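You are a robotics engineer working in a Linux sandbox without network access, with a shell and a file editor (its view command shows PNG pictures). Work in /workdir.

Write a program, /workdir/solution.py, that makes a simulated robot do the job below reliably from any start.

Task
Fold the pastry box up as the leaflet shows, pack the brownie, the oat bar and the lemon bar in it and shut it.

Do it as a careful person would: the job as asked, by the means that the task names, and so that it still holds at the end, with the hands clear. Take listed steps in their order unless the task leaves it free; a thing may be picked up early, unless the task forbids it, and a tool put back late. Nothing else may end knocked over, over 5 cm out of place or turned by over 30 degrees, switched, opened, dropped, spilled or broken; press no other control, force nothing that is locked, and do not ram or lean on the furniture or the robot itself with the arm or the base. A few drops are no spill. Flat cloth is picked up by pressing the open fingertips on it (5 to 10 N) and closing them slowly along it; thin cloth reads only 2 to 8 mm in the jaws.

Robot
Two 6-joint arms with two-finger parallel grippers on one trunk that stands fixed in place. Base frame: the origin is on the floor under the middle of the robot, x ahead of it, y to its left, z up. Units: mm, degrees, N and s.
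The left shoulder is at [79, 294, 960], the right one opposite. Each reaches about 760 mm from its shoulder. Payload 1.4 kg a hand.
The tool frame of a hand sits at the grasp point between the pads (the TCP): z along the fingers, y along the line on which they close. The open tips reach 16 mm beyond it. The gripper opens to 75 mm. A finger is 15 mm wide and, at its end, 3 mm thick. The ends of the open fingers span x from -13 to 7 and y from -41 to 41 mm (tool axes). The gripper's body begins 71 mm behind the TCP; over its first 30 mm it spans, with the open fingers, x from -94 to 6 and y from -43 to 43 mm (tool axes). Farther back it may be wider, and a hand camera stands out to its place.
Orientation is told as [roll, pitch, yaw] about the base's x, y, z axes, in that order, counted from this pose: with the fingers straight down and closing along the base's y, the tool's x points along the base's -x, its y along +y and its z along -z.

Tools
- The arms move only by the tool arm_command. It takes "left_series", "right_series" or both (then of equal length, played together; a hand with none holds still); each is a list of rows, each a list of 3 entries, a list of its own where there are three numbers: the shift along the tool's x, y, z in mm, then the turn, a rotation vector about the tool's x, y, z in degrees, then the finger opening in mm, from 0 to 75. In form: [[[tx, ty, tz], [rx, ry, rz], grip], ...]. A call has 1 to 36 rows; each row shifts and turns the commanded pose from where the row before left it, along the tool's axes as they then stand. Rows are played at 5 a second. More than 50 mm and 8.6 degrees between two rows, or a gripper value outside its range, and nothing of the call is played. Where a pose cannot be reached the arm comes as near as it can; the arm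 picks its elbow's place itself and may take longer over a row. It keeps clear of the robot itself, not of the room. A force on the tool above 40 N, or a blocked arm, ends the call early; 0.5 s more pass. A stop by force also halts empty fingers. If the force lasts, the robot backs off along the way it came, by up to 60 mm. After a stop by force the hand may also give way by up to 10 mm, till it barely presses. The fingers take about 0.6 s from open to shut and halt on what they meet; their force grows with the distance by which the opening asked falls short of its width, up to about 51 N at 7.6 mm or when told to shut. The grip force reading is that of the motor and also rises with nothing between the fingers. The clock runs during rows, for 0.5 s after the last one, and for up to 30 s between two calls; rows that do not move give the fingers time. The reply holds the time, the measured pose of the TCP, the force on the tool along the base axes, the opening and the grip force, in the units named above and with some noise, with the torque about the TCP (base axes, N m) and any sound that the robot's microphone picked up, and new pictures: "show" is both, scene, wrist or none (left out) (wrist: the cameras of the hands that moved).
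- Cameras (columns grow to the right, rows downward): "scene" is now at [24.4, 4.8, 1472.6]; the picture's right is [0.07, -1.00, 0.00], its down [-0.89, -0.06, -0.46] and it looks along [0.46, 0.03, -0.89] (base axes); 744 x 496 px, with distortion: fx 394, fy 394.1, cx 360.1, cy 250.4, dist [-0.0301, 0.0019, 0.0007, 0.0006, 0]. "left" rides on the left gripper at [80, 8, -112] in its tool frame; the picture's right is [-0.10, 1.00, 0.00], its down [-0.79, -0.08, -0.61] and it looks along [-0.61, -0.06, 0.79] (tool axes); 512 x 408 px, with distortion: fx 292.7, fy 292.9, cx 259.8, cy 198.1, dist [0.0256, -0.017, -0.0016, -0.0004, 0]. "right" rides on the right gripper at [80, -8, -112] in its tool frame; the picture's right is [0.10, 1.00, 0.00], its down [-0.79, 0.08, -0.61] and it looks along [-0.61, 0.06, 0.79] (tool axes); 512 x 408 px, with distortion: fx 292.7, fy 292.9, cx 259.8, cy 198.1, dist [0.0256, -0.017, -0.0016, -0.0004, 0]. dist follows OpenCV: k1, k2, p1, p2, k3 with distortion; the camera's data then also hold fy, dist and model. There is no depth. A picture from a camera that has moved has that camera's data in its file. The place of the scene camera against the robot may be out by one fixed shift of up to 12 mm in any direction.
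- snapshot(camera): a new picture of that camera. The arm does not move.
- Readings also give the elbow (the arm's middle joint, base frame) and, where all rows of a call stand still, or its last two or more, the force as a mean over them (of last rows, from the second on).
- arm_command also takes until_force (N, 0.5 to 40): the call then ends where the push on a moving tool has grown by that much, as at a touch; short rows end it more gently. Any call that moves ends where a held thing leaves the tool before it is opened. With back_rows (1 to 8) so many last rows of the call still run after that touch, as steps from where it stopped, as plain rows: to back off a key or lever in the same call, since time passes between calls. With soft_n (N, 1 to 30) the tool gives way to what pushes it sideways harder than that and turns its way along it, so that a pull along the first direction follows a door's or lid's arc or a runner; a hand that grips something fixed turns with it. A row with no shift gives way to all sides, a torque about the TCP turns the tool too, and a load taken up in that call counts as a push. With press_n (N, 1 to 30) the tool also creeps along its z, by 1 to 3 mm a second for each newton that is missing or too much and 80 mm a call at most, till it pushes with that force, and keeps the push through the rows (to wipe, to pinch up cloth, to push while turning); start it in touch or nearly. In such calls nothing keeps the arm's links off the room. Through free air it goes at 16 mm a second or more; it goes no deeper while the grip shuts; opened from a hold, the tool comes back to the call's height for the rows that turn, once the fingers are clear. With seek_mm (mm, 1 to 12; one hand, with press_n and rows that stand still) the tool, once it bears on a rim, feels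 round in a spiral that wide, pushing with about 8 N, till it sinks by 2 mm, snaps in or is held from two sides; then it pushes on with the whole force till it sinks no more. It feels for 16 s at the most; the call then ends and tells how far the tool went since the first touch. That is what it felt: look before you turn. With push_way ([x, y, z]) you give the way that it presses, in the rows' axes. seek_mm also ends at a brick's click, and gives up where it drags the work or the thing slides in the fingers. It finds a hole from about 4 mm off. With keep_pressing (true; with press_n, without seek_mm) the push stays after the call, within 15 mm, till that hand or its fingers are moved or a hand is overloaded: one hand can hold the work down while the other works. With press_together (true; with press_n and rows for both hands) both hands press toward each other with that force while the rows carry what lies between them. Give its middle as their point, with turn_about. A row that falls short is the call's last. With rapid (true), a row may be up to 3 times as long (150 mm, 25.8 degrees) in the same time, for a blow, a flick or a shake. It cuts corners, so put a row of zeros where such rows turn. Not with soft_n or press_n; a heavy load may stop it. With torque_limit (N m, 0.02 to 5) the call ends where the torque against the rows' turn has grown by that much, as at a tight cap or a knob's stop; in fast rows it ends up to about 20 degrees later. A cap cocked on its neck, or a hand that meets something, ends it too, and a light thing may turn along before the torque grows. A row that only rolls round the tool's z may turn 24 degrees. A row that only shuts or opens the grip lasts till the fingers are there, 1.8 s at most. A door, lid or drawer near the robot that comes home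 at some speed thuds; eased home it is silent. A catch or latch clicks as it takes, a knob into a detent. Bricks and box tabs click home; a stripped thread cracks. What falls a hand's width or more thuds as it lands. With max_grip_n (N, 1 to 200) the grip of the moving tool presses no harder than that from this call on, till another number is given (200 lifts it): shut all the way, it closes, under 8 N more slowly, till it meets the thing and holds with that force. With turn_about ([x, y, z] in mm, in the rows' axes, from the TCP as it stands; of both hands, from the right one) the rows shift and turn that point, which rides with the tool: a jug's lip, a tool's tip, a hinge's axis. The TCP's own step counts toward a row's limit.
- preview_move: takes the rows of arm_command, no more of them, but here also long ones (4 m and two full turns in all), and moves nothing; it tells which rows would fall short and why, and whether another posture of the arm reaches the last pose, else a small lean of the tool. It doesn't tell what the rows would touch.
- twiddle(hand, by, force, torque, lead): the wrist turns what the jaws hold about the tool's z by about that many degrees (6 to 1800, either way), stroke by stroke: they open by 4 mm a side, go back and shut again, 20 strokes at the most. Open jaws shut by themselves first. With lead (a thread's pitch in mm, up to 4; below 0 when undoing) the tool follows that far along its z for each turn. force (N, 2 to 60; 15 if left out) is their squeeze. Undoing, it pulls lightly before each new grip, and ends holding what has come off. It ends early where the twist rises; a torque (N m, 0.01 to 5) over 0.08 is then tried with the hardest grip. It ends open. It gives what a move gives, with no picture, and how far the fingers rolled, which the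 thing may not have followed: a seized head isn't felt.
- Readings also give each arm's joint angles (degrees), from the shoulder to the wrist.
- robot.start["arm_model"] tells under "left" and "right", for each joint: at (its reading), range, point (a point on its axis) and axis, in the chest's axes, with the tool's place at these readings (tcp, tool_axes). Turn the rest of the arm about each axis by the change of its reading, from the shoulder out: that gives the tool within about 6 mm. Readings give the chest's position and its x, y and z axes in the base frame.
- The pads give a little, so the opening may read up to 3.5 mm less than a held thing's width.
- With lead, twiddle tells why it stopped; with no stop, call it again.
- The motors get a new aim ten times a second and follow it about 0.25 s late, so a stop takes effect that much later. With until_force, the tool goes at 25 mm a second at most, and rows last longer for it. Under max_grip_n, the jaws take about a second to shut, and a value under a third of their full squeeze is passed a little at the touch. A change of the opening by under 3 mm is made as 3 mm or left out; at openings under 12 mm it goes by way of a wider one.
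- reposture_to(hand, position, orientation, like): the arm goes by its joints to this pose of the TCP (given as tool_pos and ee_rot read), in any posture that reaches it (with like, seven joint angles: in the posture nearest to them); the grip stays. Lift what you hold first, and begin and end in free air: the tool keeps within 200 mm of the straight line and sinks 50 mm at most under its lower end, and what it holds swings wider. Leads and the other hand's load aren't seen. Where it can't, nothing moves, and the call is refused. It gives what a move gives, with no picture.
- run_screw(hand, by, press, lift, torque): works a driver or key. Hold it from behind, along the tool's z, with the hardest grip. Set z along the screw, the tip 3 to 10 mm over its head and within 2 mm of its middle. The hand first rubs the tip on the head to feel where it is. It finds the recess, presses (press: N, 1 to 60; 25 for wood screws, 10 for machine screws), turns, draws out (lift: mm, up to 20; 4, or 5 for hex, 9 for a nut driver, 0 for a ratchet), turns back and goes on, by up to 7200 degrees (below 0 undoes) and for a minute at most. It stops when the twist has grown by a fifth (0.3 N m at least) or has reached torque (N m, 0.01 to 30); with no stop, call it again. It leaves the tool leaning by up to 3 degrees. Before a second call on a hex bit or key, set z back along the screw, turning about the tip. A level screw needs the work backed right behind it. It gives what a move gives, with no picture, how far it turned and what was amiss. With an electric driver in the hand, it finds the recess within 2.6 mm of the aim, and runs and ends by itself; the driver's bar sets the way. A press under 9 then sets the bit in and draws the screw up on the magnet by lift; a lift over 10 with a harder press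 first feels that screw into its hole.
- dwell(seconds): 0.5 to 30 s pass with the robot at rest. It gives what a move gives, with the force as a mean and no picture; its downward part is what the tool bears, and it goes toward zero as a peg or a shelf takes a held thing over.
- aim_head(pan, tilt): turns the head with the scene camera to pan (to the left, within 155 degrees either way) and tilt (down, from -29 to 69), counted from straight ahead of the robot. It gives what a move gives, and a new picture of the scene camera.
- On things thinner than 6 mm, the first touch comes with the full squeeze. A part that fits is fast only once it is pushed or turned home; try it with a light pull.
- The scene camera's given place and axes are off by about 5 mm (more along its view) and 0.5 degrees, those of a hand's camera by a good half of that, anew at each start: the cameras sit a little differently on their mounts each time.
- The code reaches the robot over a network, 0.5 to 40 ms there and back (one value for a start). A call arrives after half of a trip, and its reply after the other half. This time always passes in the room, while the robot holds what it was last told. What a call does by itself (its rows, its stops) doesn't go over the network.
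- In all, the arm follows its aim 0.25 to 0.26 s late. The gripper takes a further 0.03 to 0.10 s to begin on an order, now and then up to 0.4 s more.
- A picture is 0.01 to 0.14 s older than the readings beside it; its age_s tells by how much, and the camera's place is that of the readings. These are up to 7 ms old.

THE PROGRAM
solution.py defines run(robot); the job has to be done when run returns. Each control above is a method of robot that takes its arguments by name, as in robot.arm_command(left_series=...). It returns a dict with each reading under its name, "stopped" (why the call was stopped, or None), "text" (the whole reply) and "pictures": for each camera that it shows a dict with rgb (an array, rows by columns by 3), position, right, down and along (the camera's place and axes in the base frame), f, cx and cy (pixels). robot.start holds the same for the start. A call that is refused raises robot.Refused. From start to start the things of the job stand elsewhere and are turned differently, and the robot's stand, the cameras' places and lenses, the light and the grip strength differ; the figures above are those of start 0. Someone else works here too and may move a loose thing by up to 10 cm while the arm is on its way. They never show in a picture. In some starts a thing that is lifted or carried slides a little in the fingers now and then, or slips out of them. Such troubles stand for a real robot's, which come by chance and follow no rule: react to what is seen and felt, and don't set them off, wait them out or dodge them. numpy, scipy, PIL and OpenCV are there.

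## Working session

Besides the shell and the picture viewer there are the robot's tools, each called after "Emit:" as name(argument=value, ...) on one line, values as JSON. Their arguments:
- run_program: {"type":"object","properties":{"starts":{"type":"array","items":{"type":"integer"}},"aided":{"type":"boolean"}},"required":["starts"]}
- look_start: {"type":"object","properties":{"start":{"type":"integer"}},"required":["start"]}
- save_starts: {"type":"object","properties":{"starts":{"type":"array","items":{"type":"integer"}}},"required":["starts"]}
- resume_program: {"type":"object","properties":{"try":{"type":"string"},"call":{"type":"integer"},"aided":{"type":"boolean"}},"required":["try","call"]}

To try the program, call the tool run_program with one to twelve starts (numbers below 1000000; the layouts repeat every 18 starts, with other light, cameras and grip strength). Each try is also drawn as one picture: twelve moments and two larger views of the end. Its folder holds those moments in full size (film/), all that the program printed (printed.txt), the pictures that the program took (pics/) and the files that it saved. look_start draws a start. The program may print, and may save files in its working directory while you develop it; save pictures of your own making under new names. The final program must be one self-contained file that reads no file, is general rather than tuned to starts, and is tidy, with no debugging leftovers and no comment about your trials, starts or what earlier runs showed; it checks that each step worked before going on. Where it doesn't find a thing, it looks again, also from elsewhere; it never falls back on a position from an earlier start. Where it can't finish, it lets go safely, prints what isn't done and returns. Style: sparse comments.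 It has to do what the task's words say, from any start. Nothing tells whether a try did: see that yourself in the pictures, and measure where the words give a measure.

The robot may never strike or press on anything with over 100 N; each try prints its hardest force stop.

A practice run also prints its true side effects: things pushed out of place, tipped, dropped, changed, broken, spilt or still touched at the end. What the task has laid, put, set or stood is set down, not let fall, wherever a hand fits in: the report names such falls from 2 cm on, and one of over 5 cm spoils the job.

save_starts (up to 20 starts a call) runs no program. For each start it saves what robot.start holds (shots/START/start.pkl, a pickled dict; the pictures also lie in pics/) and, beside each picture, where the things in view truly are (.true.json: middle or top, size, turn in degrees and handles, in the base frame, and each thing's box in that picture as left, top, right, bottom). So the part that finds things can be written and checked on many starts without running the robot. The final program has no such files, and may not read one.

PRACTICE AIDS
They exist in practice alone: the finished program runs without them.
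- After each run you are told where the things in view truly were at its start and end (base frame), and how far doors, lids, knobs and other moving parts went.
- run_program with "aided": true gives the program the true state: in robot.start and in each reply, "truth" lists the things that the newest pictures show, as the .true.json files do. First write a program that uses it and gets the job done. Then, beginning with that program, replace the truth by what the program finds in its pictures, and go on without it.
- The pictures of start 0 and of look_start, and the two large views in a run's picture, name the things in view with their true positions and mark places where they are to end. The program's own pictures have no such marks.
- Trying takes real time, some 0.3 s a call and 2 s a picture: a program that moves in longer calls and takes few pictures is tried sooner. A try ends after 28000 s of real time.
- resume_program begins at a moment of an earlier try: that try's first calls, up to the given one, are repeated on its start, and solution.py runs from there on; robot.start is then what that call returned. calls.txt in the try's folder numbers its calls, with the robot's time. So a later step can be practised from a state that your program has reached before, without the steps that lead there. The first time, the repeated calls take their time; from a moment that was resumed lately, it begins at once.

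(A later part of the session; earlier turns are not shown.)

```bash
cd /workdir && cat src/i_plan.py src/l_run.py
```

```text
# ---------------------------------------------------------------- choosing how and where to work

def jaws(inner, lean, opening, flip, skew=0):
    """In a crease's frame: a hand across it with the inner fingertip at inner, leaning in over the base."""
    return frame(inner) @ turn(X, lean) @ move(0, opening / 2, 0) @ attitude(90 + 90 * flip) @ turn(Y, skew) @ frame(-TIP)


def inner_tip(opening, flip):
    return TIP + vec(0, flip * (opening / 2 + 1.5), 0)


def by_faces(x, y, way, flip, skew=0):
    """In a panel's frame: a hand that holds it by its faces, the fingers pointing that way."""
    return move(x, y, 0) @ turn(Z, way) @ turn(Y, 90) @ turn(Z, 90 * flip) @ turn(Y, skew) @ frame(-TIP)


def ramp(force, rows, more=0):
    return np.minimum(np.arange(1, rows + more + 1) / rows, 1)[:, None] * force


FRONT = turn(Z, 180)
SLANTS = np.array([(0, 0), (0, 50), (0, -50), (15, 0), (15, 45), (15, -45), (30, 0), (42, 0)], float)


def finger_on(side, P, slant):
    """Shut fingers with their toe on P; slant holds their pitch and how far the hand is swung off the arm's line."""
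    return tip_at(P, heading(side, P) + slant[..., 1], slant[..., 0], point=TOE)


class Step:
    """Something that one hand does to the box, while a helper may hold it.

    Each option has a cost and a few telling poses in the box frame; shape gives the box's angles at these.
    Doing it gives the angles that have to be looked at afterwards; guesses are other ways in which it may have come out.
    """
    helper, bearing, guesses = None, vec(0, 0, 0), ()

    def sketch(self, options, cost, poses, openings, shape, touch):
        self.options, self.cost, self.poses, self.openings = options, np.ravel(cost), poses, np.array(openings, float)
        self.shape, self.touch = shape, touch

    def review(self, angles):
        """Whether the angles that were seen afterwards will do; marks what was in the way as not yet folded."""
        return True

    def swept(self):
        """Points that the raised card passes through."""
        size = self.poses.shape[:2]
        P = np.vstack([surface({name: np.broadcast_to(angle, size)[i, k] for name, angle in self.shape.items()}, 36)
                       for i in (0, -1) for k in range(size[1])])
        return np.unique(P[P[:, 2] > 15].round(), axis=0)


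class Finger:
    """A helper that holds the box down with a fingertip on one of the spots."""
    opening, touch = 0, ()

    def __init__(self, angles, x, y):
        self.shape, self.spots = dict(angles), bare(angles, lattice(x, y, CARD))
        self.cost = (norm(self.spots - self.spots[0])[:, None] / 40 + SLANTS[:, 0] / 15).ravel()

    def poses(self, side, boxes):
        return back_off(finger_on(side, apply(boxes, self.spots)[:, :, None], SLANTS).reshape(len(boxes), -1, 1, 4, 4), (25, 0))

    def take(self, job, side, option):
        job.press(side, self.poses(side, job.box[None])[0, option, 1], 18)
        job.follow()

    def leave(self, job, side):
        job.go(side, up(vec(2, 8)) @ job.pose(side))
        job.withdraw(side, 22)


class WallGrip:
    """A helper that holds the locked tray by its front wall."""
    opening, touch = 16, ('front', 'top', 'inner', 'near front ear', 'far front ear')
    options = combinations((0, 35, -35), (1, -1), (0, 15, -15, 30, -30))
    cost = abs(options[:, 0]) / 15 + abs(options[:, 2]) / 6

    def __init__(self, shape):
        along, flip, skew = self.options.T
        self.shape, self.grips = shape, FRONT @ jaws(vec(along, 88.7, 28), 0, 9.5, flip, skew)

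    def poses(self, side, boxes):
        return boxes[:, None, None] @ tipped(self.shape.get('tilt', 0)) @ self.grips[:, None]

    def take(self, job, side, option):
        T = job.box @ self.grips[option]
        job.approach(side, T, 30, 45)
        job.go(side, T, [0] * 4, max_grip_n=200)
        job.busy[side] = join(T)
        job.note('wall', job.opening(side))
        if not 6 < job.opening(side) < 13:
            raise Failed('missed the front wall')

    def leave(self, job, side):
        job.set_grip(side, 26)
        job.withdraw(side, 45)
        job.angles = {**job.angles, 'grips': job.angles['grips'] + 1}


class Planner(Carrier):
    """Picks hands, options and the box's place for the steps, and moves the box there."""
    doing = None

    def rate(self, step, boxes, breadth=1):
        """For each place of the box: the margin of the best choice, its cost, hand and option, and the helper's option."""
        each, choices, places = np.arange(len(boxes)), [], boxes[:, None, None]
        P = apply(boxes, step.swept)
        room = np.min([CHEST.distance(P).min(-1) - 4, self.room_gap(P, 0) - 8, self.inland(apply(boxes, step.bearing)) - 15], 0)
        for side, costs in zip(SIDE, step.cost + self.whim((2, len(step.cost)))):
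            margins = self.margin(side, places @ step.poses, step.openings, places, step.shape, step.touch).min(-1)
            margins = np.minimum(margins, room.clip(None, ROOMY)[:, None])
            for option in np.argsort(costs - margins - 50 * (margins > 0))[:, :breadth if step.helper else 1].T:
                margin, cost, hold = margins[each, option], costs[option], np.zeros(len(boxes), int)
                live = margin > 0
                if step.helper and live.any():
                    busy = self.hands[side].spheres(boxes[live, None] @ step.poses[option[live]], step.openings)
                    gap, hold[live] = self.rate_helper(OTHER[side], step.helper, boxes[live], busy)
                    margin[live], cost[live] = np.minimum(margin[live], gap), cost[live] + step.helper.cost[hold[live]]
                choices.append((margin, cost, np.full(len(boxes), side), option, hold))
        best = np.argmax([margin - cost + 50 * (margin > 0) for margin, cost, *_ in choices], 0)
        return [np.array(column)[best, each] for column in zip(*choices)]

    def rate_helper(self, side, helper, boxes, busy):
        """For each box, the margin of the helper's best option while the other arm takes up the busy spheres, and that option."""
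        T = helper.poses(side, boxes)
        margin = self.margin(side, T, helper.opening, boxes[:, None, None], helper.shape, helper.touch).min(-1)
        i, j = np.nonzero(margin > 0)
        S = self.hands[side].spheres(T[i, j], helper.opening)
        for k in range(busy.shape[1]):
            margin[i, j] = np.minimum(margin[i, j], arm_gap(S[:, min(k, S.shape[1] - 1)], busy[i, k]) - ARMS_APART)
        best = (np.minimum(margin, ROOMY) - helper.cost - self.whim(len(helper.cost)) + 50 * (margin > 0)).argmax(1)
        return margin[np.arange(len(boxes)), best], best

    def can(self, step, least=1):
        return self.rate(step, self.box[None], 3)[0][0] > least

    def box_margin(self, boxes):
        """How well the box keeps on the table and clear of the other things."""
        P = apply(boxes, surface(self.angles))
        inland = self.inland(apply(boxes, vec(0, (0, 80), 0))).min(-1)
        return np.min([self.room_gap(P, 0) - 8, self.cake_gap(P, 0) - 10, CHEST.distance(P).min(-1) - 12, inland - 35], 0)

    @contextlib.contextmanager
    def without_cakes(self):
        cakes, self.cakes = self.cakes, {}
        try:
            yield cakes
        finally:
            self.cakes = cakes

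    def best_place(self, steps, shun):
        """The place for the box that suits the first step and as many of the next as may be, far from the cakes to shun."""
        rng = np.random.default_rng(1 + self.setbacks)
        boxes = join(self.box, on_table(*rng.uniform((230, -200, -25), (560, 260, 85), (6000, 3)).T))
        with self.without_cakes() as cakes:
            least = np.minimum(self.box_margin(boxes) + 8, ROOMY)
            P = apply(boxes, surface(self.angles, 60))
            liking = rng.uniform(0, 4, len(boxes)) + 6 * (np.arange(len(boxes)) == 0)
            liking -= sum(3 * (cake_block(name, T).distance(P).min(-1) < 30) for name, T in cakes.items())
            liking += sum(norm(origin(boxes) - origin(cakes[name])) / 5 for name in shun) - 99 * bool(shun) * (np.arange(len(boxes)) == 0)
            passed = 0
            for step in steps:
                order = np.argsort(-least - liking)[:(least > (8 if passed else 2)).sum()]
                margins = np.zeros(0)
                while len(margins) < len(order) and (margins > 15).sum() < (40 if step.helper else 300):
                    margins = np.r_[margins, self.rate(step, boxes[order[len(margins):len(margins) + 60]])[0]]
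                if not (margins > (8 if passed else 3)).any():
                    break
                order, passed = order[:len(margins)], passed + 1
                boxes, least, liking = boxes[order], np.minimum(least[order], margins), liking[order]
        self.note('place', passed, len(steps), least.max(), (least > 8).sum(), boxes[(least + liking).argmax()])
        if not passed:
            raise Failed(f'found no place to fold the {steps[0].name}')
        return boxes[(least + liking).argmax()]

    def box_way(self, goal):
        """Poses for the box on its way to the goal, 5 mm apart."""
        def travel(d):
            return norm(d * (1, 1, 4))

        start = vec(*origin(self.box)[:2], yaw_of(self.box))
        end = vec(*origin(goal)[:2], start[2] + wrap(yaw_of(goal) - start[2]))
        way, margins = self.find_way(start, end, lambda x: self.box_margin(on_table(*np.moveaxis(x, -1, 0))), travel, vec(30, 30, 10))
        return join(self.box, on_table(*self.paced(way, margins, travel, 5).T))

    def elbow_room(self, step, box):
        """Points that the arms come low over when they do a step with the box there."""
        with self.without_cakes():
            _, _, (side,), (option,), (hold,) = self.rate(step, box[None], 3)
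        S = self.hands[side].spheres(box @ step.poses[option], step.openings)
        if step.helper:
            S = np.vstack([S, self.hands[OTHER[side]].spheres(step.helper.poses(OTHER[side], box[None])[0, hold], step.helper.opening)])
        rims = S[..., None, :] + RADII[:, None, None] * vec((1, -1, 0, 0), (0, 0, 1, -1), 0)
        return footprint(rims[S[..., 2] - RADII < TABLE + 40])

    def clear_way(self, goal, reserved, cramped):
        """Parks the cakes that lie on the box's way and, if it is cramped, at the reserved points."""
        def in_way(name):
            block = cake_block(name, self.cakes[name])
            gaps = block.distance(way * (1, 1, 0) + TABLE * Z).min(-1)
            return gaps[0] < 18 or gaps.min() < min(14, gaps[-1] - 3) or cramped and block.distance(reserved).min(initial=99) < 15

        with self.without_cakes():
            way = apply(self.box_way(goal)[::-4], surface(self.angles, 36))
        for _ in range(8):
            name = next(filter(in_way, self.nearest_first()), None)
            if name is None:
                return
            if not self.park(name, np.vstack([reserved, footprint(way)])):
                raise Failed(f'cannot reach the {name}')

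    def slide(self, goal):
        """Drags the blank toward the goal with a fingertip of each hand, as far as they reach."""
        boxes = self.box_way(goal)[:45]
        flat = bare(self.angles, lattice((-125, -60, 0, 60, 125), (-190, -125, -60, 0, 60, 125, 190, 250, 310), CARD))
        while len(boxes) > 1:
            rows = np.linspace(0, len(boxes) - 1, 6)
            keys, lagging = boxes[rows.astype(int)], boxes[(0.7 * rows).astype(int)]  # the fingertips slip a little
            picks = []
            for side in SIDE:
                T = finger_on(side, np.swapaxes(apply(keys, flat), 0, 1)[:, None], SLANTS[:, None])
                margin = np.min([self.margin(side, T, 0, at, self.angles) for at in (keys, lagging)] + [self.inland(apply(T, TOE)) - 10], 0)
                margin = margin.min(-1).clip(None, 15) - SLANTS[:, 0] / 12
                spot = np.flatnonzero(margin.max(1) > 2)
                slant = margin[spot].argmax(1)
                picks.append((flat[spot], SLANTS[slant], margin[spot, slant], self.hands[side].spheres(T[spot, slant], 0)))
            (a, _, room_a, arm_a), (b, _, room_b, arm_b) = picks
            if len(a) and len(b):
                room = np.minimum(np.minimum(room_a[:, None], room_b), arm_gap(arm_a[:, None], arm_b).min(-1) - ARMS_APART)
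                score = room + np.minimum(norm(a[:, None] - b), 300) / 20 - 100 * (room < 2) + self.whim(room.shape)
                if score.max() > 0:
                    break
            boxes = boxes[:len(boxes) * 2 // 3]
        else:
            raise Failed('found no hold to slide the box by')
        paths = {}
        for side, (spots, slants, _, _), i in zip(SIDE, picks, np.unravel_index(score.argmax(), score.shape)):
            paths[side] = finger_on(side, apply(boxes, spots[i]), slants[i])
        self.note('slide', len(boxes), boxes[-1], room.flat[score.argmax()])
        for side in SIDE:
            self.stand_aside(side, avoid=self.hands[OTHER[side]].spheres(paths[OTHER[side]][:1], 0))
        for side in SIDE:
            self.press(side, paths[side][0], 13)
        self.make_sure('right')
        self.box = boxes[-1]
        self.rub(paths)
        for side in SIDE:
            self.withdraw(side, 30)
        self.observe({name: 4 for name in SIDES if self.angles.get(name, 0) > 60})

    def rub(self, paths):
        """Takes pressing fingertips along their paths, pushing on as hard as it takes for them to keep up."""
        ways = {side: unit(np.gradient(apply(path, TOE), axis=0) + 1e-9) for side, path in paths.items()}
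        push, last = dict.fromkeys(SIDE, 6.0), len(paths['left']) - 1
        for rows in np.array_split(np.arange(last + 1), last // 6 + 1) + [[last] * 3] * 4:
            for side in SIDE:
                borne = self.reading[side + '_ft_force'][2]
                paths[side] = up(0.15 * (borne - np.clip(borne, 11, 19))) @ paths[side]
            self.play({side: self.hands[side].leaning(paths[side][rows], push[side] * ways[side][rows] - 13 * Z, TOE) for side in SIDE})
            lags = {side: (apply(paths[side][rows[-1]], TOE) - apply(self.pose(side), TOE)) @ ways[side][rows[-1]] for side in SIDE}
            push = {side: np.clip(push[side] + 0.22 * lags[side], 0, 14) for side in SIDE}
            if rows[-1] == last and max(lags.values()) < 2.5:
                break
        self.note('rubbed', push, lags)
        self.play({side: join(self.hands[side].leaning(path[-1], -4 * Z, TOE), up(vec(0, 6)) @ path[-1]) for side, path in paths.items()})

    def drag(self, goal):
        """Drags the locked tray toward the goal by its front wall, as far as one hand reaches."""
        boxes, grip, best = self.box_way(goal), WallGrip(self.angles), []
        for side in SIDE:
            margin = self.margin(side, grip.poses(side, boxes)[:, :, 0], 16, boxes[:, None], self.angles, grip.touch)
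            least = np.minimum.accumulate(margin)
            count = (least > 3).sum(0)
            score = 5 * count + np.minimum(least[count - 1, np.arange(len(count))], 15) - grip.cost
            best.append((score.max(), side, score.argmax(), count[score.argmax()]))
        _, side, option, count = max(best)
        if count < 2:
            raise Failed('found no hold to drag the box by')
        path = boxes[:count] @ grip.grips[option]
        self.note('drag', side, count, len(boxes), boxes[count - 1])
        self.stand_aside(OTHER[side], avoid=self.hands[side].spheres(path[::4], 16))
        grip.take(self, side, option)
        self.box, self.busy[side] = boxes[count - 1], None
        self.go(side, join(path, path[-1]))
        grip.leave(self, side)
        self.observe()

    def approach(self, side, T, opening, distance=30, check=True):
        """Flies a hand to a place behind T, makes sure that the box is still there, and goes in along the fingers."""
        self.fly(side, back_off(T, distance), opening)
        if check:
            self.make_sure(side)
        self.busy[side] = None
        self.go(side, back_off(T, [d for d in (70, 55, 42, 30, 20, 13, 8, 4, 1.5, 0) if d < distance]))

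    def press(self, side, T, force):
        self.approach(side, T, 0, 25, check=False)
        self.go(side, T, force=ramp(-force * Z, 5, 1), point=TOE)
        if apply(self.pose(side), TOE)[2] > apply(T, TOE)[2] + 7:
            raise Failed('the fingertip met something on its way down')

    def place_for(self, steps, shun=()):
        """Moves the box until the first step can be done, and as many of the next as may be."""
        goal = self.best_place(steps, shun)
        for _ in range(5):
            distance, angle = apart(self.box, goal)
            there = distance < 20 and angle < 6
            if there and self.calibrated_at is not None and max(apart(self.box, self.calibrated_at) * vec(1, 3)) > 80:
                self.calibrated_at = None
                with contextlib.suppress(Failed):
                    self.calibrate(5, 0)
            if there and self.can(steps[0]):
                return
            with self.without_cakes():
                cramped = there and self.can(steps[0])
            goal = self.box if cramped else goal
            self.clear_way(goal, self.elbow_room(steps[0], goal), cramped)
            if not cramped:
                (self.drag if locked(self.angles) else self.slide)(goal)
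        raise Failed('could not move the box into reach')

    def perform(self, step):
        (margin,), _, (side,), (option,), (hold,) = self.rate(step, self.box[None], 3)
        self.note(type(step).__name__, step.name, side, step.options[option], margin)
        other, self.doing = OTHER[side], step
        if step.helper:
            self.stand_aside(side, avoid=self.hands[other].spheres(step.helper.poses(other, self.box[None])[0, hold], 0))
            step.helper.take(self, other, hold)
        else:
            self.stand_aside(other, avoid=self.hands[side].spheres(self.box @ step.poses[option], step.openings))
        loose = step.do(self, side, *step.options[option])
        views = [self.look(side)]
        if other in self.busy:
            step.helper.leave(self, other)
        self.observe(loose, views, step.guesses)
        self.doing = None
        if not step.review(self.angles):
            raise Failed(f'the {step.name} did not stay')
# ---------------------------------------------------------------- the job

class Job(Planner):
    placed = False

    def advance(self):
        """Does the next thing; tells whether there was any."""
        steps = remaining(self.angles)
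        if not steps:
            return False
        if self.missing():
            self.seek_cakes()
        if any(self.park(name) for name in self.nearest_first() if self.far_off(name)):
            return True
        least, self.placed = 1 if self.placed else 4, False
        step = next((s for s in (remaining(self.angles, shift)[0] for shift in range(4)) if self.can(s, least)), None)
        if step is None:
            self.place_for(steps)
            self.placed = True
        elif not isinstance(step, Close) or not self.cakes:
            self.perform(step)
        elif not any(self.pack(name) for name in self.nearest_first()):
            self.place_for(steps, list(self.cakes))
        return True

    def unload(self):
        """Puts a cake that is still in the hand back, or else down where it is."""
        side, name, grip = self.load
        self.wait(1)
        if self.holds_cake():
            with contextlib.suppress(Failed):
                return self.set_down(self.cakes[name])
        if self.holds_cake():
            height = origin(self.pose(side) @ inv(grip))[2] - TABLE
            with contextlib.suppress(Failed):
                self.go(side, up(-np.linspace(0, height, 20)) @ self.pose(side), until_force=8)
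        self.load, self.cakes[name] = None, self.pose(side) @ inv(grip)
        self.lose(name)

    def let_go(self):
        """Sets down what the hands hold and draws them out, the working hand before its helper."""
        if self.load:
            self.unload()
        for side, way in reversed(list(self.busy.items())):
            with contextlib.suppress(Failed):
                if way is None:
                    self.go(side, self.pose(side))
                else:
                    i = np.argmin(sum(apart(way, self.pose(side))))
                    self.go(side, join(line(self.hands[side].aim, way[i], 6, 3), way[i // 2:i + 1][::-1]))
            with contextlib.suppress(Failed):
                self.set_grip(side, max(self.opening(side) + 16, 36) if self.opening(side) > 0.8 else 0, 4, max_grip_n=200)
                self.withdraw(side, 55)
        self.busy = {}
        self.angles = {**self.angles, 'tilt': 0}

    def recover(self):
        self.let_go()
        step, fixed = self.doing, WALLS if locked(self.angles) else ()
        if step:
            self.observe({name: 12 for name in step.touch if name not in fixed}, guesses=step.guesses)
            step.review(self.angles)
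        else:
            self.observe()
        self.doing = None

    def work(self):
        self.survey()
        troubles, upset = 0, False
        for _ in range(90):
            try:
                if upset:
                    self.recover()
                upset = False
                if not self.advance():
                    return
                self.setbacks = 0
            except Failed as trouble:
                self.note('TROUBLE', trouble)
                troubles, self.setbacks, upset = troubles + 1, self.setbacks + 1, True
                if troubles > 12:
                    raise
        raise Failed('it takes too many attempts')


def run(robot):
    job = Job(robot)
    try:
        job.work()
    except (Failed, robot.Refused) as trouble:
        with contextlib.suppress(robot.Refused):
            job.let_go()
        undone = [step.name for step in remaining(job.angles)] + [name for name in CAKES if name not in job.packed]
        print(f'Gave up, as {trouble}. Not folded or packed:', ', '.join(undone))
```

```bash
cd /workdir && cat src/g_survey.py src/d_view.py
```

```text
# ---------------------------------------------------------------- calibration on the flat blank

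def finger_tip(view, guess):
    """The pixel of a dark fingertip that points up in the picture, in front of the card."""
    u, v = np.round(guess).astype(int)
    patch = cv2.GaussianBlur(view.rgb[v - 22:v + 30, u - 26:u + 27, 0].astype(np.float32), (0, 0), 0.6)
    bright, dark = np.median(patch[:20]), np.percentile(patch[-10:], 8)
    if dark > 0.65 * bright:
        return None
    cover = np.clip((bright - patch) / (bright - dark), 0, 1)
    solid = cv2.morphologyEx((cover > 0.5).astype(np.uint8), cv2.MORPH_OPEN, np.ones((3, 3), np.uint8))
    _, labels = cv2.connectedComponents(solid)
    low = labels[-1][labels[-1] > 0]
    if not len(low):
        return None
    finger = labels == np.bincount(low).argmax()
    top = np.flatnonzero(finger.any(1))[0]
    cover *= cv2.dilate(finger.astype(np.uint8), np.ones((5, 5), np.uint8))
    width = cover.sum(1)
    if not 4 < top < 38 or width[top + 3] > 12:
        return None
    row = np.interp(2.5, np.maximum.accumulate(width[top - 3:top + 4]), np.arange(top - 3, top + 4))
    rows = slice(top, top + 3)
    column = (cover[rows] * np.arange(53)).sum() / cover[rows].sum()
    return vec(u - 26 + column, v - 22 + row)


def see_tips(hand, view, T, opening):
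    """Fingertips that stand out against the card; T is the camera's pose in the box frame."""
    seen = []
    for point in [vec(6, 0, 16)] if opening < 4 else [vec(6, s * (opening / 2 + 0.9), 16) for s in (1, -1)]:
        guess = view.pixels(point, hand.lens)
        pixel = finger_tip(view, guess)
        around = view.rays(guess + lattice((-28, 0, 28), (-24, 0, 28))[:, :2], T)
        if pixel is not None and np.isfinite(card_distance(origin(T), around, {})).sum() > 7:
            seen.append((view, point, pixel))
    return seen


def fit_arm(hand):
    """Fits the arm's errors to its shots (read pose, camera's pose, whitening) and tips (view, point, pixel)."""
    if not hand.shots:
        return np.inf
    read, seen, whiten = (np.array(column) for column in zip(*hand.shots))

    def errors(x):
        hand.adopt(x)
        poses = whiten @ twist(inv(seen) @ hand.true(read) @ hand.mount)[..., None]
        pixels = [(view.pixels(point, hand.mount) - pixel) / 0.8 for view, point, pixel in hand.tips]
        return np.concatenate([poses.ravel(), *pixels, x / hand.SPREAD])

    fit = least_squares(errors, hand.errors, loss='soft_l1', f_scale=3, x_scale=hand.SPREAD, max_nfev=10)
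    hand.adopt(fit.x)
    return np.median(abs(fit.fun[:6 * len(read)]))


class Moved(Failed):
    pass


class Surveyor(Mover):
    """Finds the things in the room and calibrates the cameras and arms on the blank."""
    lost_at = vec(550, 0, TABLE)

    def survey(self):
        views = [self.view('scene')]
        rests = {'left': tip_at(vec(250, 380, 950), 15), 'right': tip_at(vec(200, -170, 950), 43)}
        for side in SIDE:
            self.fly(side, rests[side], 0)
        views = [self.turn_head(pan, 58) for pan in (40, 0)][::-1] + views
        self.eye = views[0].T
        for _ in range(3):
            self.map_room(views)
            self.clear_view(self.workspace())
            views = [self.look('scene')] + views
            if self.calibrate_head(views[0]):
                break
        else:
            raise Failed('could not find the blank')
        self.map_room(views)
        self.calibrate(8, 4)
        self.anchor([self.look('scene')] + views)
        self.calibrated_at = self.box

    def workspace(self):
        return apply(self.table, lattice(np.arange(-350, 541, 45), np.arange(20, 440, 45)))

    def clear_view(self, points):
        points = points[~CHEST.hides(origin(self.eye), points)]
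        for side in SIDE:
            if side not in self.busy and len(points):
                self.stand_aside(side, points)

    def map_room(self, views):
        for view in views:
            view.T = self.head_shift @ view.told @ self.head_error
        self.box, self.last_view = find_box(views, {}), views[0]
        plan = Plan(views)
        self.table, self.grey = find_table(plan, self.box)
        self.leaflet = find_leaflet(plan, origin(views[0].T), self.table, self.grey)
        self.blocks = furniture(self.table) + [leaflet_block(self.leaflet)]
        self.cakes = {}
        self.see_cakes(views)

    def card_on_ray(self, view, P):
        """How far beyond each point the view's ray through it meets the card."""
        eye, P = apply(inv(self.box), origin(view.T)), apply(inv(self.box), P)
        return card_distance(eye, unit(P - eye), self.angles) - norm(P - eye)

    def missing(self):
        return [name for name in CAKES if name not in self.cakes and name not in self.packed]

    def see_cakes(self, views):
        """Forgets the cakes that the first view shows to be gone, and looks for all that are missing."""
        def in_tray(P):
            return (abs(apply(inv(self.box), P)[..., :2]) < 85).all(-1)

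        def possible(P):
            Q = apply(inv(self.table), P)
            ok = (abs(Q[..., 0]) < TABLE_SIZE[0] / 2) & (Q[..., 1] > 0) & (Q[..., 1] < 520) | in_tray(P)
            ok &= ~self.blocks[-1].hides(origin(views[0].T), P, 10)
            ok[ok] = self.card_on_ray(views[0], P[ok]) > 0
            return ok

        doubted = []
        for name, T in self.all_cakes().items():
            now, shown, seen = self.trace(views[0], name, self.grey, T, (5, 5, 10))
            if seen > 0.6 and (shown < 0.4 * seen or apart(now, T)[0] > 14):
                self.note('gone', name, now, shown, seen)
                if name in self.packed:
                    doubted.append(name)
                else:
                    self.lose(name)
        for name in self.missing() + doubted:
            view, guess = spot_cake(views, name, self.grey, possible)
            T, shown, seen = self.trace(view, name, self.grey, guess, (8, 8, 50))
            self.note('cake', name, T, shown, seen)
            if shown < (0.65 if name in doubted else max(0.3, 0.45 * seen)):
                continue
            if in_tray(origin(T)) and locked(self.angles):
                self.packed[name] = inv(self.box) @ up(CARD) @ T
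            else:
                self.cakes[name] = T
                self.packed.pop(name, None)

    def trace(self, view, name, grey, guess, spread):
        return fit_cake(view, name, grey, guess, spread, lambda P: self.card_on_ray(view, P) < 0)

    def lose(self, name):
        self.lost_at = origin(self.cakes.pop(name))

    def seek_cakes(self):
        """Looks round for cakes that are missing, first where one was lost, then where the arms have hidden the table."""
        points = self.workspace()
        points = points[~CHEST.hides(origin(self.eye), points, 10)]
        unseen = np.ones(len(points), bool)
        for attempt, pan in enumerate((0, 0, 35, -35, 0)):
            if self.missing():
                near = unseen & (norm(points - self.lost_at) < 160)
                wanted = near if attempt < 2 and near.any() else unseen
                self.clear_view(points[wanted] if wanted.any() else points)
                view = self.turn_head(pan, 58)
                self.see_cakes([view])
                unseen &= ~view.sees(points)
        self.turn_head(0, 58)
        if self.missing():
            raise Failed(f'cannot find the {self.missing()[0]}')

    def observe(self, loose=None, views=(), guesses=()):
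        """Finds the box anew, with the loose angles (name: how far off it may be); views are hand pictures of it."""
        def fit(guess, anew):
            angles = {**self.angles, **guess}
            box = find_box(views, angles, self.box) if anew else self.box
            for name, spread in loose.items():
                angles = best_angles(views, box, angles, name, spread)
            return fit_box(views, box, angles, loose, reaches=(12, 8, 5, 3, 3))

        loose, free = loose or {}, ('back', 'lid') if locked(self.angles) else (*SIDES, 'front', 'inner')
        if self.angles.get('back', 0) > 20:
            loose = {'back': 3, 'lid': 1.5, **loose}
        for attempt in range(4):
            self.clear_view(apply(self.box, surface(self.angles, 60)) if attempt < 2 else self.workspace())
            views = [self.look('scene'), *(views if attempt == 0 else ())]
            box, angles, agree, expected = max((fit(guess, attempt) for guess in ({}, *guesses)), key=lambda found: found[2] - found[3] / 2)
            self.note('observe', box, {n: angles[n] for n in loose}, agree, expected, views)
            if agree > max(40, 0.55 * expected):
                self.box, self.angles, self.last_view = box, angles, views[0]
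                self.see_cakes(views[:1])
                return
            if attempt:
                loose = {**loose, **{name: max(loose.get(name, 0), 7) for name in free if self.angles.get(name, 0) > 5}}
        raise Failed('lost sight of the box')

    def compare(self):
        """A new view, the box's shift since it was last seen, and how many edge points that both show agree now and agreed then."""
        view = self.look('scene')
        views = copy.copy(view), copy.copy(self.last_view)
        views[0].arms = views[1].arms = view.arms + self.last_view.arms
        (now, _, agree, _), (then, _, expected, _) = map(self.check, views)
        return view, now @ inv(then), agree, expected

    def check(self, view):
        return fit_box([view], self.box, self.angles, spread=(4, 4, 1), reaches=(8, 5, 3, 3))

    def follow(self):
        """Takes in a small shift of the box, as a pressing finger may make."""
        view, shift, agree, expected = self.compare()
        self.note('follow', *apart(shift @ self.box, self.box), agree, expected)
        if agree > max(80, 0.75 * expected):
            self.box, self.last_view = shift @ self.box, view

    def has_come_to(self, changes, loose):
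        """In the middle of a step: whether the box is as it should be by now."""
        box, angles, agree, expected = fit_box([self.look('scene')], self.box, {**self.angles, **changes}, loose, (4, 4, 1), (12, 8, 5, 3, 3))
        self.note('hold on', *apart(box, self.box), {n: angles[n] for n in loose}, agree, expected)
        return expected < 80 or agree > 0.5 * expected and apart(box, self.box)[0] < 12

    def make_sure(self, side):
        """Raises if the box is no longer where it was last seen; where the arms hide it, that hand's camera tells."""
        _, shift, agree, expected = self.compare()
        distance, angle = apart(shift @ self.box, self.box)
        moved = agree < 0.5 * expected or distance > 3 or angle > 1.2
        self.note('sure', distance, angle, agree, expected)
        if expected < 40:
            _, _, agree, expected = self.check(self.look(side))
            self.note('sure by hand', agree, expected)
            moved = agree < 0.25 * expected - 8
        if moved:
            raise Moved('the box has been moved')

    def calibrate_head(self, view):
        """Fits the scene camera's error and the blank's place to one picture of the blank."""
        box = find_box([view], {})
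        T, whiten, count = locate_camera(view, inv(box) @ view.T, {}, (4, 3))

        def errors(x):
            seen = box @ move(x[0], x[1], 0) @ turn(Z, x[2]) @ T
            return np.r_[whiten @ twist(inv(seen) @ view.told @ nudge(x[3:])), x[3:] / (7, 7, 9, 0.5, 0.5, 0.5)]

        if count >= 120:
            self.head_error = nudge(least_squares(errors, np.zeros(9)).x[3:])
        return count >= 120

    def calibration_poses(self, side, count):
        """Free poses from which the hand's camera sees much of the blank, as different as may be."""
        hand = self.hands[side]
        x, y = combinations((-50, 0, 50), range(-150, 231, 55)).T[..., None]
        swivel, pitch, roll, height = np.array([(0, 0, 0, 70), (55, 0, 0, 70), (-55, 0, 0, 70), (0, 35, 0, 70), (30, 10, 28, 70),
                                                (-30, 10, -28, 70), (0, 18, 0, 85), (35, 25, -20, 85), (-35, 25, 20, 85),
                                                (0, 38, 0, 150), (25, 35, -15, 150), (-25, 35, 15, 150)]).T
        centre = apply(self.box, vec(x, y, 0))
        R = attitude(heading(side, centre) + swivel, pitch, roll)
        ray = apply(R, vec(-0.35, 0, 0.94))
        camera = centre + ray * ((height + 120) / ray[..., 2])[..., None]
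        T = (frame(camera) @ R @ move(-80, 0, 112))[centre[:, 0, 0] > 215].reshape(-1, 4, 4)
        T = T[(self.margin(side, T, 75, tips=True) > 24) & (hand.joints(T)[:, 1] > -20)]
        q = hand.joints(T) * (2, 2, 1, 1, 1, 0.5)
        far = norm(origin(T) - origin(self.box)) / 5 + (T[:, 2, 3] - TABLE) / 3
        chosen = list(far.argsort()[:1])
        while len(chosen) < min(count, len(T)):
            chosen.append((norm(q[:, None] - q[chosen]).min(1) - 0.5 * far).argmax())
        return T[sorted(set(chosen), key=lambda i: q[i, 5])]

    def calibrate(self, count, tips):
        """Takes so many pictures of the blank with each hand and fits the arm to all that it has taken."""
        for side in SIDE:
            hand = self.hands[side]
            for attempt in range(4):
                earlier, before = list(hand.shots), self.box
                misfit = self.take_shots(side, count + attempt)
                self.observe()
                distance, angle = apart(before, self.box)
                self.note('calibrated', side, len(hand.shots), len(hand.tips), misfit, hand.errors)
                if distance > 1.5 or angle > 0.4 or misfit > 1.2:
                    hand.shots = earlier
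                    hand.adopt(0 * hand.errors)
                    fit_arm(hand)
                elif len(hand.shots) - len(earlier) > count / 2 and len(hand.tips) >= tips:
                    break
            else:
                raise Failed(f'could not calibrate the {side} arm')

    def take_shots(self, side, count):
        hand, misfit = self.hands[side], np.inf
        poses = self.calibration_poses(side, count)
        self.stand_aside(OTHER[side], avoid=hand.spheres(poses, 75))
        for i, pose in enumerate(poses[self.free_margin(side, poses, 75) > 12]):
            self.fly(side, pose, 75 * (i % 2))
            view = self.look(side)
            guesses = [(0, 0)] if hand.shots else [(0, 0), (4, 0), (-4, 0), (0, 4), (0, -4)]
            T, whiten, points = max((locate_camera(view, inv(self.box) @ view.T @ turn(X, a) @ turn(Y, b), self.angles) for a, b in guesses),
                                    key=lambda found: found[2])
            if points >= 60:
                hand.shots.append((view.read, self.box @ T, whiten))
                hand.tips += see_tips(hand, view, T, self.opening(side))
                misfit = fit_arm(hand)
        return misfit

    def anchor(self, views):
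        """Moves the scene camera's frame onto the robot's, as the arms tell it."""
        shift = np.mean([hand.errors[10:12] for hand in self.hands.values()], 0)
        self.head_shift = move(*-shift, 0)
        for hand in self.hands.values():
            hand.adopt(np.r_[hand.errors[:10], hand.errors[10:12] - shift, hand.errors[12:]])
            hand.shots = [(read, self.head_shift @ seen, whiten) for read, seen, whiten in hand.shots]
        self.map_room(views)

    def note(self, *words):
        pass
# ---------------------------------------------------------------- pictures

class View:
    """A picture with its lens. T is the camera's pose, good to slop pixels; arms may hide things."""

    def __init__(self, picture):
        self.rgb = np.asarray(picture['rgb'])
        axes = np.array([picture['right'], picture['down'], picture['along']], float).T
        self.T = self.told = frame(picture['position'], Rotation.from_matrix(axes).as_matrix())
        self.K = np.array([[picture['f'], 0, picture['cx']],
                           [0, picture.get('fy', picture['f']), picture['cy']], [0, 0, 1]], float)
        self.D = np.array(picture.get('dist', np.zeros(5)), float)
        self.colour = cv2.GaussianBlur(self.rgb.astype(np.float32), (0, 0), 0.8) + 1
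        self.red = np.ascontiguousarray(self.colour[..., 0])
        self.warm = self.red - self.colour[..., 2]
        self.tint = np.log(self.red / self.colour[..., 2])
        self.arms, self.read, self.slop = [], None, 1

    def pixels(self, P, T=None):
        Q = apply(inv(self.T if T is None else T), P)
        depth = np.maximum(Q[..., 2], 1e-3)
        x, y = np.clip(Q[..., 0] / depth, -1.6, 1.6), np.clip(Q[..., 1] / depth, -1.6, 1.6)
        r = x * x + y * y
        k1, k2, p1, p2, k3 = self.D
        f = 1 + r * (k1 + r * (k2 + r * k3))
        u = x * f + 2 * p1 * x * y + p2 * (r + 2 * x * x)
        v = y * f + p1 * (r + 2 * y * y) + 2 * p2 * x * y
        return vec(self.K[0, 0] * u + self.K[0, 2], self.K[1, 1] * v + self.K[1, 2])

    def rays(self, uv, T=None):
        flat = cv2.undistortPoints(np.asarray(uv, float).reshape(-1, 1, 2), self.K, self.D).reshape(-1, 2)
        return unit(np.c_[flat, np.ones(len(flat))] @ (self.T if T is None else T)[:3, :3].T)

    def inside(self, uv, border=5):
        return ((uv > border) & (uv < np.array(self.rgb.shape[1::-1]) - 1 - border)).all(-1)

    def sees(self, P):
        """Which points lie in the picture and are not hidden by the robot."""
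        eye = origin(self.T)
        hidden = CHEST.hides(eye, P, 10)
        for centres in self.arms:
            hidden = hidden | hidden_by(centres, eye, P)
        return self.inside(self.pixels(P)) & ~hidden


def hidden_by(centres, eye, P):
    radii = 1.05 * RADII + 4
    outside = norm(centres - eye) > radii + 15
    c, radii = centres[outside] - eye, radii[outside]
    along = unit(P - eye) @ c.T
    return ((norm(c) ** 2 - along ** 2 < radii ** 2) & (along > 0) & (along < norm(P - eye)[..., None] + radii)).any(-1)


def sample(image, uv):
    flat = np.asarray(uv, np.float32).reshape(-1, 2)
    padded = np.resize(flat, (len(flat) // 1000 + 1, 1000, 2))
    values = cv2.remap(image, padded, None, cv2.INTER_LINEAR, borderMode=cv2.BORDER_REPLICATE)
    return values.reshape((-1,) + image.shape[2:])[:len(flat)].reshape(np.shape(uv)[:-1] + image.shape[2:])


class Plan:
    """The room at one height as the views show it from above; colours are logarithms."""
    CELL = 4.0

    def __init__(self, views, height=0):
        x, y = np.meshgrid(np.arange(-400, 1300, self.CELL), np.arange(-1000, 1300, self.CELL))
        self.points = vec(x, y, TABLE + height)
        self.seen, colour = np.zeros(x.shape, bool), np.ones(x.shape + (3,), np.float32)
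        for view in views:
            new = ~self.seen & view.inside(view.pixels(self.points))
            new[new] = view.sees(self.points[new])
            colour[new] = sample(view.colour, view.pixels(self.points[new]))
            self.seen |= new
        self.shade = shade_of(colour)

    def read(self, image, P):
        return sample(image.astype(np.float32), (P[..., :2] - self.points[0, 0, :2]) / self.CELL)


def shade_of(colour):
    """Brightness, red against blue and red against green."""
    red, green, blue = np.moveaxis(np.log(colour), -1, 0)
    return vec(red, red - blue, red - green)
```

```bash
cd /workdir && cat src/j_tray.py
```

```text
# ---------------------------------------------------------------- folding the tray
# Card springs back: a crease keeps about 0.63 of what it was bent beyond its first 11 degrees.

def kept(angle):
    return max(0.63 * (angle - 11), 0)


def on_panel(along, angle, r, n=0):
    """In a crease's frame: the point r out on its panel and n over it."""
    return vec(along, r * cosd(angle) - n * sind(angle), r * sind(angle) + n * cosd(angle))


WIDTH = {'far side': 55.3, 'near side': 55.3, 'inner': 53.5}
SPAN = {'far side': 60, 'near side': 60, 'inner': 20}


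class Pinch(Step):
    """Takes a lying panel between crease and edge and rolls it up as far as the grip lasts."""

    def __init__(self, angles, name):
        self.name, self.start, self.crease = name, angles.get(name, 0), hinge(angles, name)
        self.after, self.root = {**angles, name: 36}, np.interp(self.start, (8, 18), (1, -2))
        self.above = 30 + 40 * sind(self.start)
        options = combinations(np.linspace(-SPAN[name], SPAN[name], 5), (1, -1), (40, 48, 58))
        along, flip, top = options.T[..., None]
        lean = top * (0, 0, 0.5, 1)
        self.sketch(options, abs(along) / 20 + (58 - top) / 2, back_off(self.pose(along, flip, lean, 62), (self.above, 0, 0, 0)), 62,
                    {**angles, name: self.start + lean}, with_children([name]))

    def pose(self, along, flip, lean, opening):
        return self.crease @ jaws(on_panel(along, lean, self.root, CARD / 2), lean - np.degrees(2.7 / opening), opening, flip)

    def do(self, job, side, along, flip, top):
        width, press = WIDTH[self.name] * cosd(self.start) - self.root, -22 * Z

        def pose(lean, opening=width):
            return job.box @ self.pose(along, flip, lean, opening)

        job.approach(side, pose(0, width + 7), width + 7, self.above)
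        job.go(side, pose(0, width + 7), force=ramp(press, 5, 2))
        job.go(side, pose(0, width + vec(4, 0, 0, 0, 0, 0)), width - 7, press, max_grip_n=14)
        if self.start > 8 and job.squeeze(side) < 8:
            job.go(side, pose(0, np.full(6, width - 4)), width - 16, press)
        if self.start + top < 61:  # it takes a second pinch, which starts best from a low panel
            top = max(min(top, 11 + (68 - top) / 0.63 - self.start), 8)
        lean, top, rate = 0, round(min(top, 78 - self.start)), 0.25 if self.start < 10 else 0.5
        yields = self.start > 20 and job.squeeze(side) < 2.5
        while lean < top and job.squeeze(side) > 2.5:
            leans = np.arange(lean, min(top, lean + 4) + 0.01, rate)[1:] if lean else np.arange(1.0, 8)
            job.go(side, pose(leans), force=press, point=TIP + (inner_tip(width, flip) - TIP) * np.minimum(leans / 3, 1)[:, None])
            lean = leans[-1]
        held = job.squeeze(side) > 2.5
        job.note('pinched', lean, held, job.opening(side))
        job.angles[self.name] = max(self.start, 33 * yields, kept(self.start + lean - (0 if held else 4)))
        if held:
            job.wait(4)
            leans = np.arange(lean, 0.45 * lean, -3)
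            job.go(side, pose(leans), force=press, point=inner_tip(width, flip))
            lean = leans[-1]
        job.go(side, up(vec(0, 3, 3, 3, 3)) @ pose(lean), [job.hands[side].grip] * 2 + [width + 10])
        job.withdraw(side, 35)
        return {} if yields else {self.name: 2 if held else 4}


def squeeze_pose(crease, along, flip, opening, height=CARD / 2):
    return crease @ jaws(vec(along, -1.5, height), 0, opening, flip)


def squeeze_up(job, side, name, along, flip):
    """Shuts the jaws on a propped panel, which stands it upright between them."""
    crease = job.box @ hinge(job.angles, name)
    wide = min(71, WIDTH[name] * cosd(job.angles[name]) + 9)
    job.approach(side, squeeze_pose(crease, along, flip, wide), wide + 3, 30 + 35 * sind(job.angles[name]))
    job.go(side, squeeze_pose(crease, along, flip, wide), force=ramp(-18 * Z, 4), point=inner_tip(wide, flip))
    openings = np.r_[np.linspace(wide, 3, int(wide / 3.2) + 2), 3, 3]
    press = -Z * np.interp(openings, (20, 35), (10, 18))[:, None]
    job.go(side, squeeze_pose(crease, along, flip, openings), openings, press, inner_tip(openings, flip), max_grip_n=30)
    job.note('squeezed', job.opening(side))
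    if 7 < job.opening(side) < 32:
        job.set_grip(side, 0, 4, max_grip_n=200)
    if job.opening(side) > 9:
        job.angles[name] = 22
        raise Failed(f'the {name} did not stand up')
    job.angles[name] = kept(90)


def bend(job, side, path, name, force=None):
    """Clamps a panel, takes it along the path and holds it there: a crease needs some seconds to take its set."""
    job.go(side, path[0], [0] * 4, max_grip_n=200)
    job.note('clamped', job.opening(side))
    if not 0.8 < job.opening(side) < 7:
        raise Failed(f'missed the {name}')
    job.busy[side] = path
    job.go(side, path, force=force)
    job.wait(8)
    job.note('turned', job.opening(side))
    if job.opening(side) < 0.8:
        raise Failed(f'the {name} slipped out')


class Fold(Step):
    """Takes a propped side by its faces and bends it well past upright."""
    TOP = 152

    def __init__(self, angles, name):
        self.name, self.crease = name, hinge(angles, name)
        self.after = {**angles, **dict.fromkeys(with_children([name]), -14), name: 85}  # the ears end up bent outward
        options = combinations(np.linspace(-60, 60, 5), (1, -1), (0, -12, 12, -24, 24, -36, 36))
        along, flip, skew = options.T[..., None]
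        poses = join(back_off(squeeze_pose(self.crease, along, flip, vec(64, 64, 3)), (50, 0, 0)),
                     back_off(self.pose(along, flip, skew, vec(88, 120, self.TOP)), vec(54 / cosd(skew[:, 0]), 0, 0)))
        self.sketch(options, abs(along) / 20 + abs(skew) / 4, poses, (64, 64, 3, 30, 3, 3),
                    {**angles, name: vec(35, 35, 90, 88, 120, self.TOP)}, with_children([name]))

    def pose(self, along, flip, skew, angle):
        return self.crease @ turn(X, angle) @ by_faces(along, 15, -90, flip, skew)

    def do(self, job, side, along, flip, skew):
        def pose(angle):
            return up(np.interp(angle, (90, 130), (0, 4))) @ job.box @ self.pose(along, flip, skew, angle)

        squeeze_up(job, side, self.name, along, flip)
        job.wait(3)
        # The jaws would lift the blank if they slid up the loaded card, so they open for the higher grip.
        openings, heights = through([(3, 1.5), (48, 1.5), (48, 15), (6, 15)], (6, 3, 9))
        job.go(side, squeeze_pose(job.box @ self.crease, along, flip, openings, heights), openings, max_grip_n=200)
        job.go(side, job.box @ self.pose(along, flip, skew * np.linspace(0, 1, 7), 90), 6)
        bend(job, side, pose(np.linspace(90, self.TOP, 16)), self.name)
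        job.go(side, pose(np.linspace(self.TOP, 88, 12)))
        job.angles = self.after
        job.set_grip(side, 30)
        job.withdraw(side, 54 / cosd(skew))
        return {self.name: 2}


def outward(name):
    """Along a flap's crease, +1 or -1: toward an ear's top or a wing's front end."""
    return np.sign(PANELS[name].outline[:, 0].mean())


class Ear(Step):
    """Takes an ear by its faces from above and turns it in, in two strokes if the wrist can't do it in one."""

    def __init__(self, angles, name):
        self.name, self.before, self.side = name, dict(angles), PANELS[name].parent
        self.start, self.after = angles.get(name, 0), {**angles, name: 88}
        self.helper = Finger(angles, (0, -50, 50), (30, -20, 70, -65, 125, -125, 185, 240))
        options = combinations((1, -1), (0, 12, -12, 24, -24), (152, 147) if self.start > 20 else (152, 147, 110, 90, 70), (0, 14))
        options = options[(options[:, 0] == outward(name)) | (options[:, 1] < 20)]  # else the finger's back meets the side
        flip, skew, top, lead = options.T[..., None]
        turned = self.start + lead + (top - self.start - lead) * (0, 0, 0.3, 0.65, 1)
        self.sketch(options, abs(skew) / 4 + (152 - top) / 4 + 6 * (top < 130) + lead / 3,
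                    back_off(self.pose(flip, skew, self.folds(turned)), (30, 0, 0, 0, 0)), (34, 34, 3, 3, 3), self.folds(turned), [name, self.side])

    def folds(self, angle):
        """A loose side leans out meanwhile, so that the ear clears the base."""
        lean = self.before[self.side]
        return {**self.before, self.name: angle, self.side: np.interp(angle - self.start, (0, 20), (lean, lean if locked(self.before) else min(lean, 83)))}

    def pose(self, flip, skew, shape):
        s = outward(self.name)
        return unfold(shape)[self.name] @ by_faces(40.5 * s, 45, 90 + 90 * s, flip, skew)

    def do(self, job, side, flip, skew, top, lead):
        angles = np.linspace(self.start + lead, top, int((top - self.start) / 6) + 2)
        path = job.box @ self.pose(flip, skew, self.folds(angles))
        job.approach(side, path[0], 36)
        bend(job, side, path, self.name)
        reached = top - 15 * (job.opening(side) > 3.2)
        rest = {**self.before, self.name: max(kept(reached), self.start), self.side: np.clip(self.before[self.side] + 4, 88, 90)}
        back = path[angles > kept(top) - 2][::-1]
        job.go(side, job.within_reach(side, join(back, line(back[-1], job.box @ self.pose(flip, skew, rest), 2, 2))))
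        job.angles = {**rest, self.side: max(self.before[self.side], rest[self.side] - 3)}
        job.set_grip(side, 24)
        job.withdraw(side, 32)
        return {self.name: 2} if locked(rest) else {self.name: 2, self.side: 2}


class Lift(Step):
    """Takes the propped inner wall by its faces and raises the front wall with it."""
    name = 'front wall'

    def __init__(self, angles):
        self.helper, self.after = Finger(angles, (0, -45, 45), (50, 70, 25, 0)), {**angles, 'front': 41, 'top': 0, 'inner': 32}
        options = combinations((0, 20, -20), (1, -1), (0, 14, -14, 28, -28))
        along, flip, skew = options.T[..., None]
        poses = join(back_off(squeeze_pose(hinge({}, 'inner'), along, flip, vec(60, 60)), (50, 0)),
                     back_off(self.pose(along, flip, skew, vec(0, 90, 45)), (0, 0, 35)))
        shape = {**angles, 'front': vec(0, 0, 0, 90, 45), 'top': vec(0, 0, 45, 0, 10), 'inner': vec(35, 35, 45, 0, 35)}
        self.sketch(options, abs(along) / 10 + abs(skew) / 4, poses, (60, 60, 3, 3, 40), shape, FRONT_PANELS)

    def pose(self, along, flip, skew, angle, r=35):
        return unfold({'front': angle, 'top': (90 - angle) / 2, 'inner': (90 - angle) / 2})['inner'] @ by_faces(along, r, -90, flip, skew)

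    def do(self, job, side, along, flip, skew):
        def pose(angle):
            return job.box @ self.pose(along, flip, skew, angle)

        squeeze_up(job, side, 'inner', along, flip)
        job.go(side, job.box @ self.pose(along, flip, skew * vec(0, 0, 0.2, 0.5, 0.8, 1), 0, vec(3, 8, 15, 22, 29, 35)), 6)
        angles = np.linspace(0, 90, 21)
        pull = 2.5 * vec(0, sind(angles), cosd(angles)) * np.minimum(angles / 20, 1)[:, None]
        bend(job, side, pose(angles), 'inner wall', pull @ job.box[:3, :3].T)
        job.go(side, pose(np.linspace(90, 45, 9)))
        job.angles = self.after
        job.set_grip(side, 40)
        job.withdraw(side, 35)
        return {'front': 8}


class Lock(Step):
    """Turns the inner wall over the ears with open jaws and presses its tabs home with the palm."""
    name, bearing = 'inner wall', vec(0, -93, 0)
    PALM = vec(-94, 0, -64)
    # The inner fingertip's distance from the base's middle and its height, then lean, opening, share of the skew and rows.
    SWEEP = np.array([(190, 78, 0, 45, 0, 0), (100, 88, 0, 45, 0, 11), (80, 86, -12, 58, 0, 5), (66, 78, -25, 58, 0, 5),
                      (60, 66, -25, 48, 0, 5), (58, 56, -18, 43, 0, 5), (57, 49, -12.4, 42, 0, 5), (60, 38, -9, 38.5, 0.23, 7),
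                      (66, 30, -3.6, 32, 0.64, 7), (72, 26, 0, 26, 1, 7)])

    def __init__(self, angles):
        self.helper = Finger(angles, (0, -45, 45), (50, 70, 25, 125))
        self.after = {**angles, **dict.fromkeys(FRONT_PANELS + SIDES, 90), 'grips': 3}
        options = combinations((45, 60, 72), (1, -1), (22, 18))
        along, flip, skew = options.T[..., None]
        shape = {**angles, 'front': vec(41, 41, 90, 90), 'top': vec(0, 0, 20, 80), 'inner': vec(32, 32, 60, 95)}
        self.sketch(options, (along - 45) / 8 + (22 - skew), self.pose(along, flip, skew, *self.SWEEP[[0, 0, 3, 9], :5].T),
                    (45, 45, 58, 26), shape, FRONT_PANELS)

    def pose(self, along, flip, skew, y, z, lean, opening, share):
        return FRONT @ jaws(vec(along * flip, y, z - 2.1 * (22 - skew) * share), lean, opening, flip, skew * share)

    def do(self, job, side, along, flip, skew):
        keys = through(self.SWEEP[:, :5], self.SWEEP[1:, 5].astype(int))
        path = job.box @ self.pose(along, flip, skew, *keys)
        job.fly(side, path[0], 45)
        job.make_sure(side)
        job.busy[side] = None
        job.go(side, path, keys[3], ramp(job.box[:3, :3] @ vec(0, 1.5, -2), 12, len(path) - 12))
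        job.angles.update(front=51, top=31, inner=70)
        job.heard = ''

        def press(*keys):
            force, opening = through(keys, 8)
            width = np.maximum(opening, 9.5)
            job.go(side, job.box @ self.pose(along, flip, skew, 98.3 - width, 24, 0, width, 1), opening, -force[:, None] * Z, self.PALM)
            job.note('pressed', keys[-1], job.opening(side), job.heard)

        press((0, 26), (12, 26))
        self.helper.leave(job, OTHER[side])
        force, opening = 12, 26
        for attempt in range(7):
            try:
                press((force, opening), (20, opening / 2 + 3), (20, 6))
                force, opening = min(28 + attempt, 33), 19 if attempt % 3 == 0 else 14
                press((20, 6), (force, opening), (force, opening))
            except Stopped:
                force, opening = 5, job.opening(side)
            if job.heard.count('click') >= 2:
                job.angles = self.after
                break
        press((force, opening), (0, opening), (0, 24 if locked(job.angles) else 45))
        job.go(side, up(vec(5, 15, 30, 45)) @ job.hands[side].aim)
        del job.busy[side]
        return {} if locked(job.angles) else {'front': 15}


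class Seat(Step):
    """Presses the front wall's top home with a fingertip: its tabs creep out a little at each grip."""
    name, bearing = 'front wall', vec(0, -93, 0)

    def __init__(self, angles):
        self.after = {**angles, 'grips': 0}
        options = combinations((0, 30, -30), (90, -90, 55, -55, 125, -125), (0, 12, -12, 24, -24))
        along, yaw, lean = options.T[..., None]
        self.sketch(options, abs(along) / 15 + abs(abs(yaw) - 90) / 10 + abs(lean) / 4, back_off(self.pose(along, yaw, lean), (25, 0)),
                    (0, 0), dict(angles), FRONT_PANELS)

    def pose(self, along, yaw, lean):
        return move(along, -92, 58.5) @ turn(X, -6) @ attitude(yaw, 0, lean) @ frame(-TIP)

    def do(self, job, side, *option):
        T = job.box @ self.pose(*option)
        job.approach(side, T, 0, 25)
        job.go(side, T, force=ramp(-28 * Z, 8, 10))
        sunk, aimed = (origin(T)[2] - origin(pose)[2] for pose in (job.pose(side), job.hands[side].aim))
        job.note('seated', sunk, aimed)
        job.go(side, T, force=ramp(-28 * Z, 5)[::-1] + 5 * Z)
        job.withdraw(side, 25)
        if sunk > 0.55 * aimed + 4:
            raise Failed('missed the top of the front wall')
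        job.angles = self.after
        return {}
```

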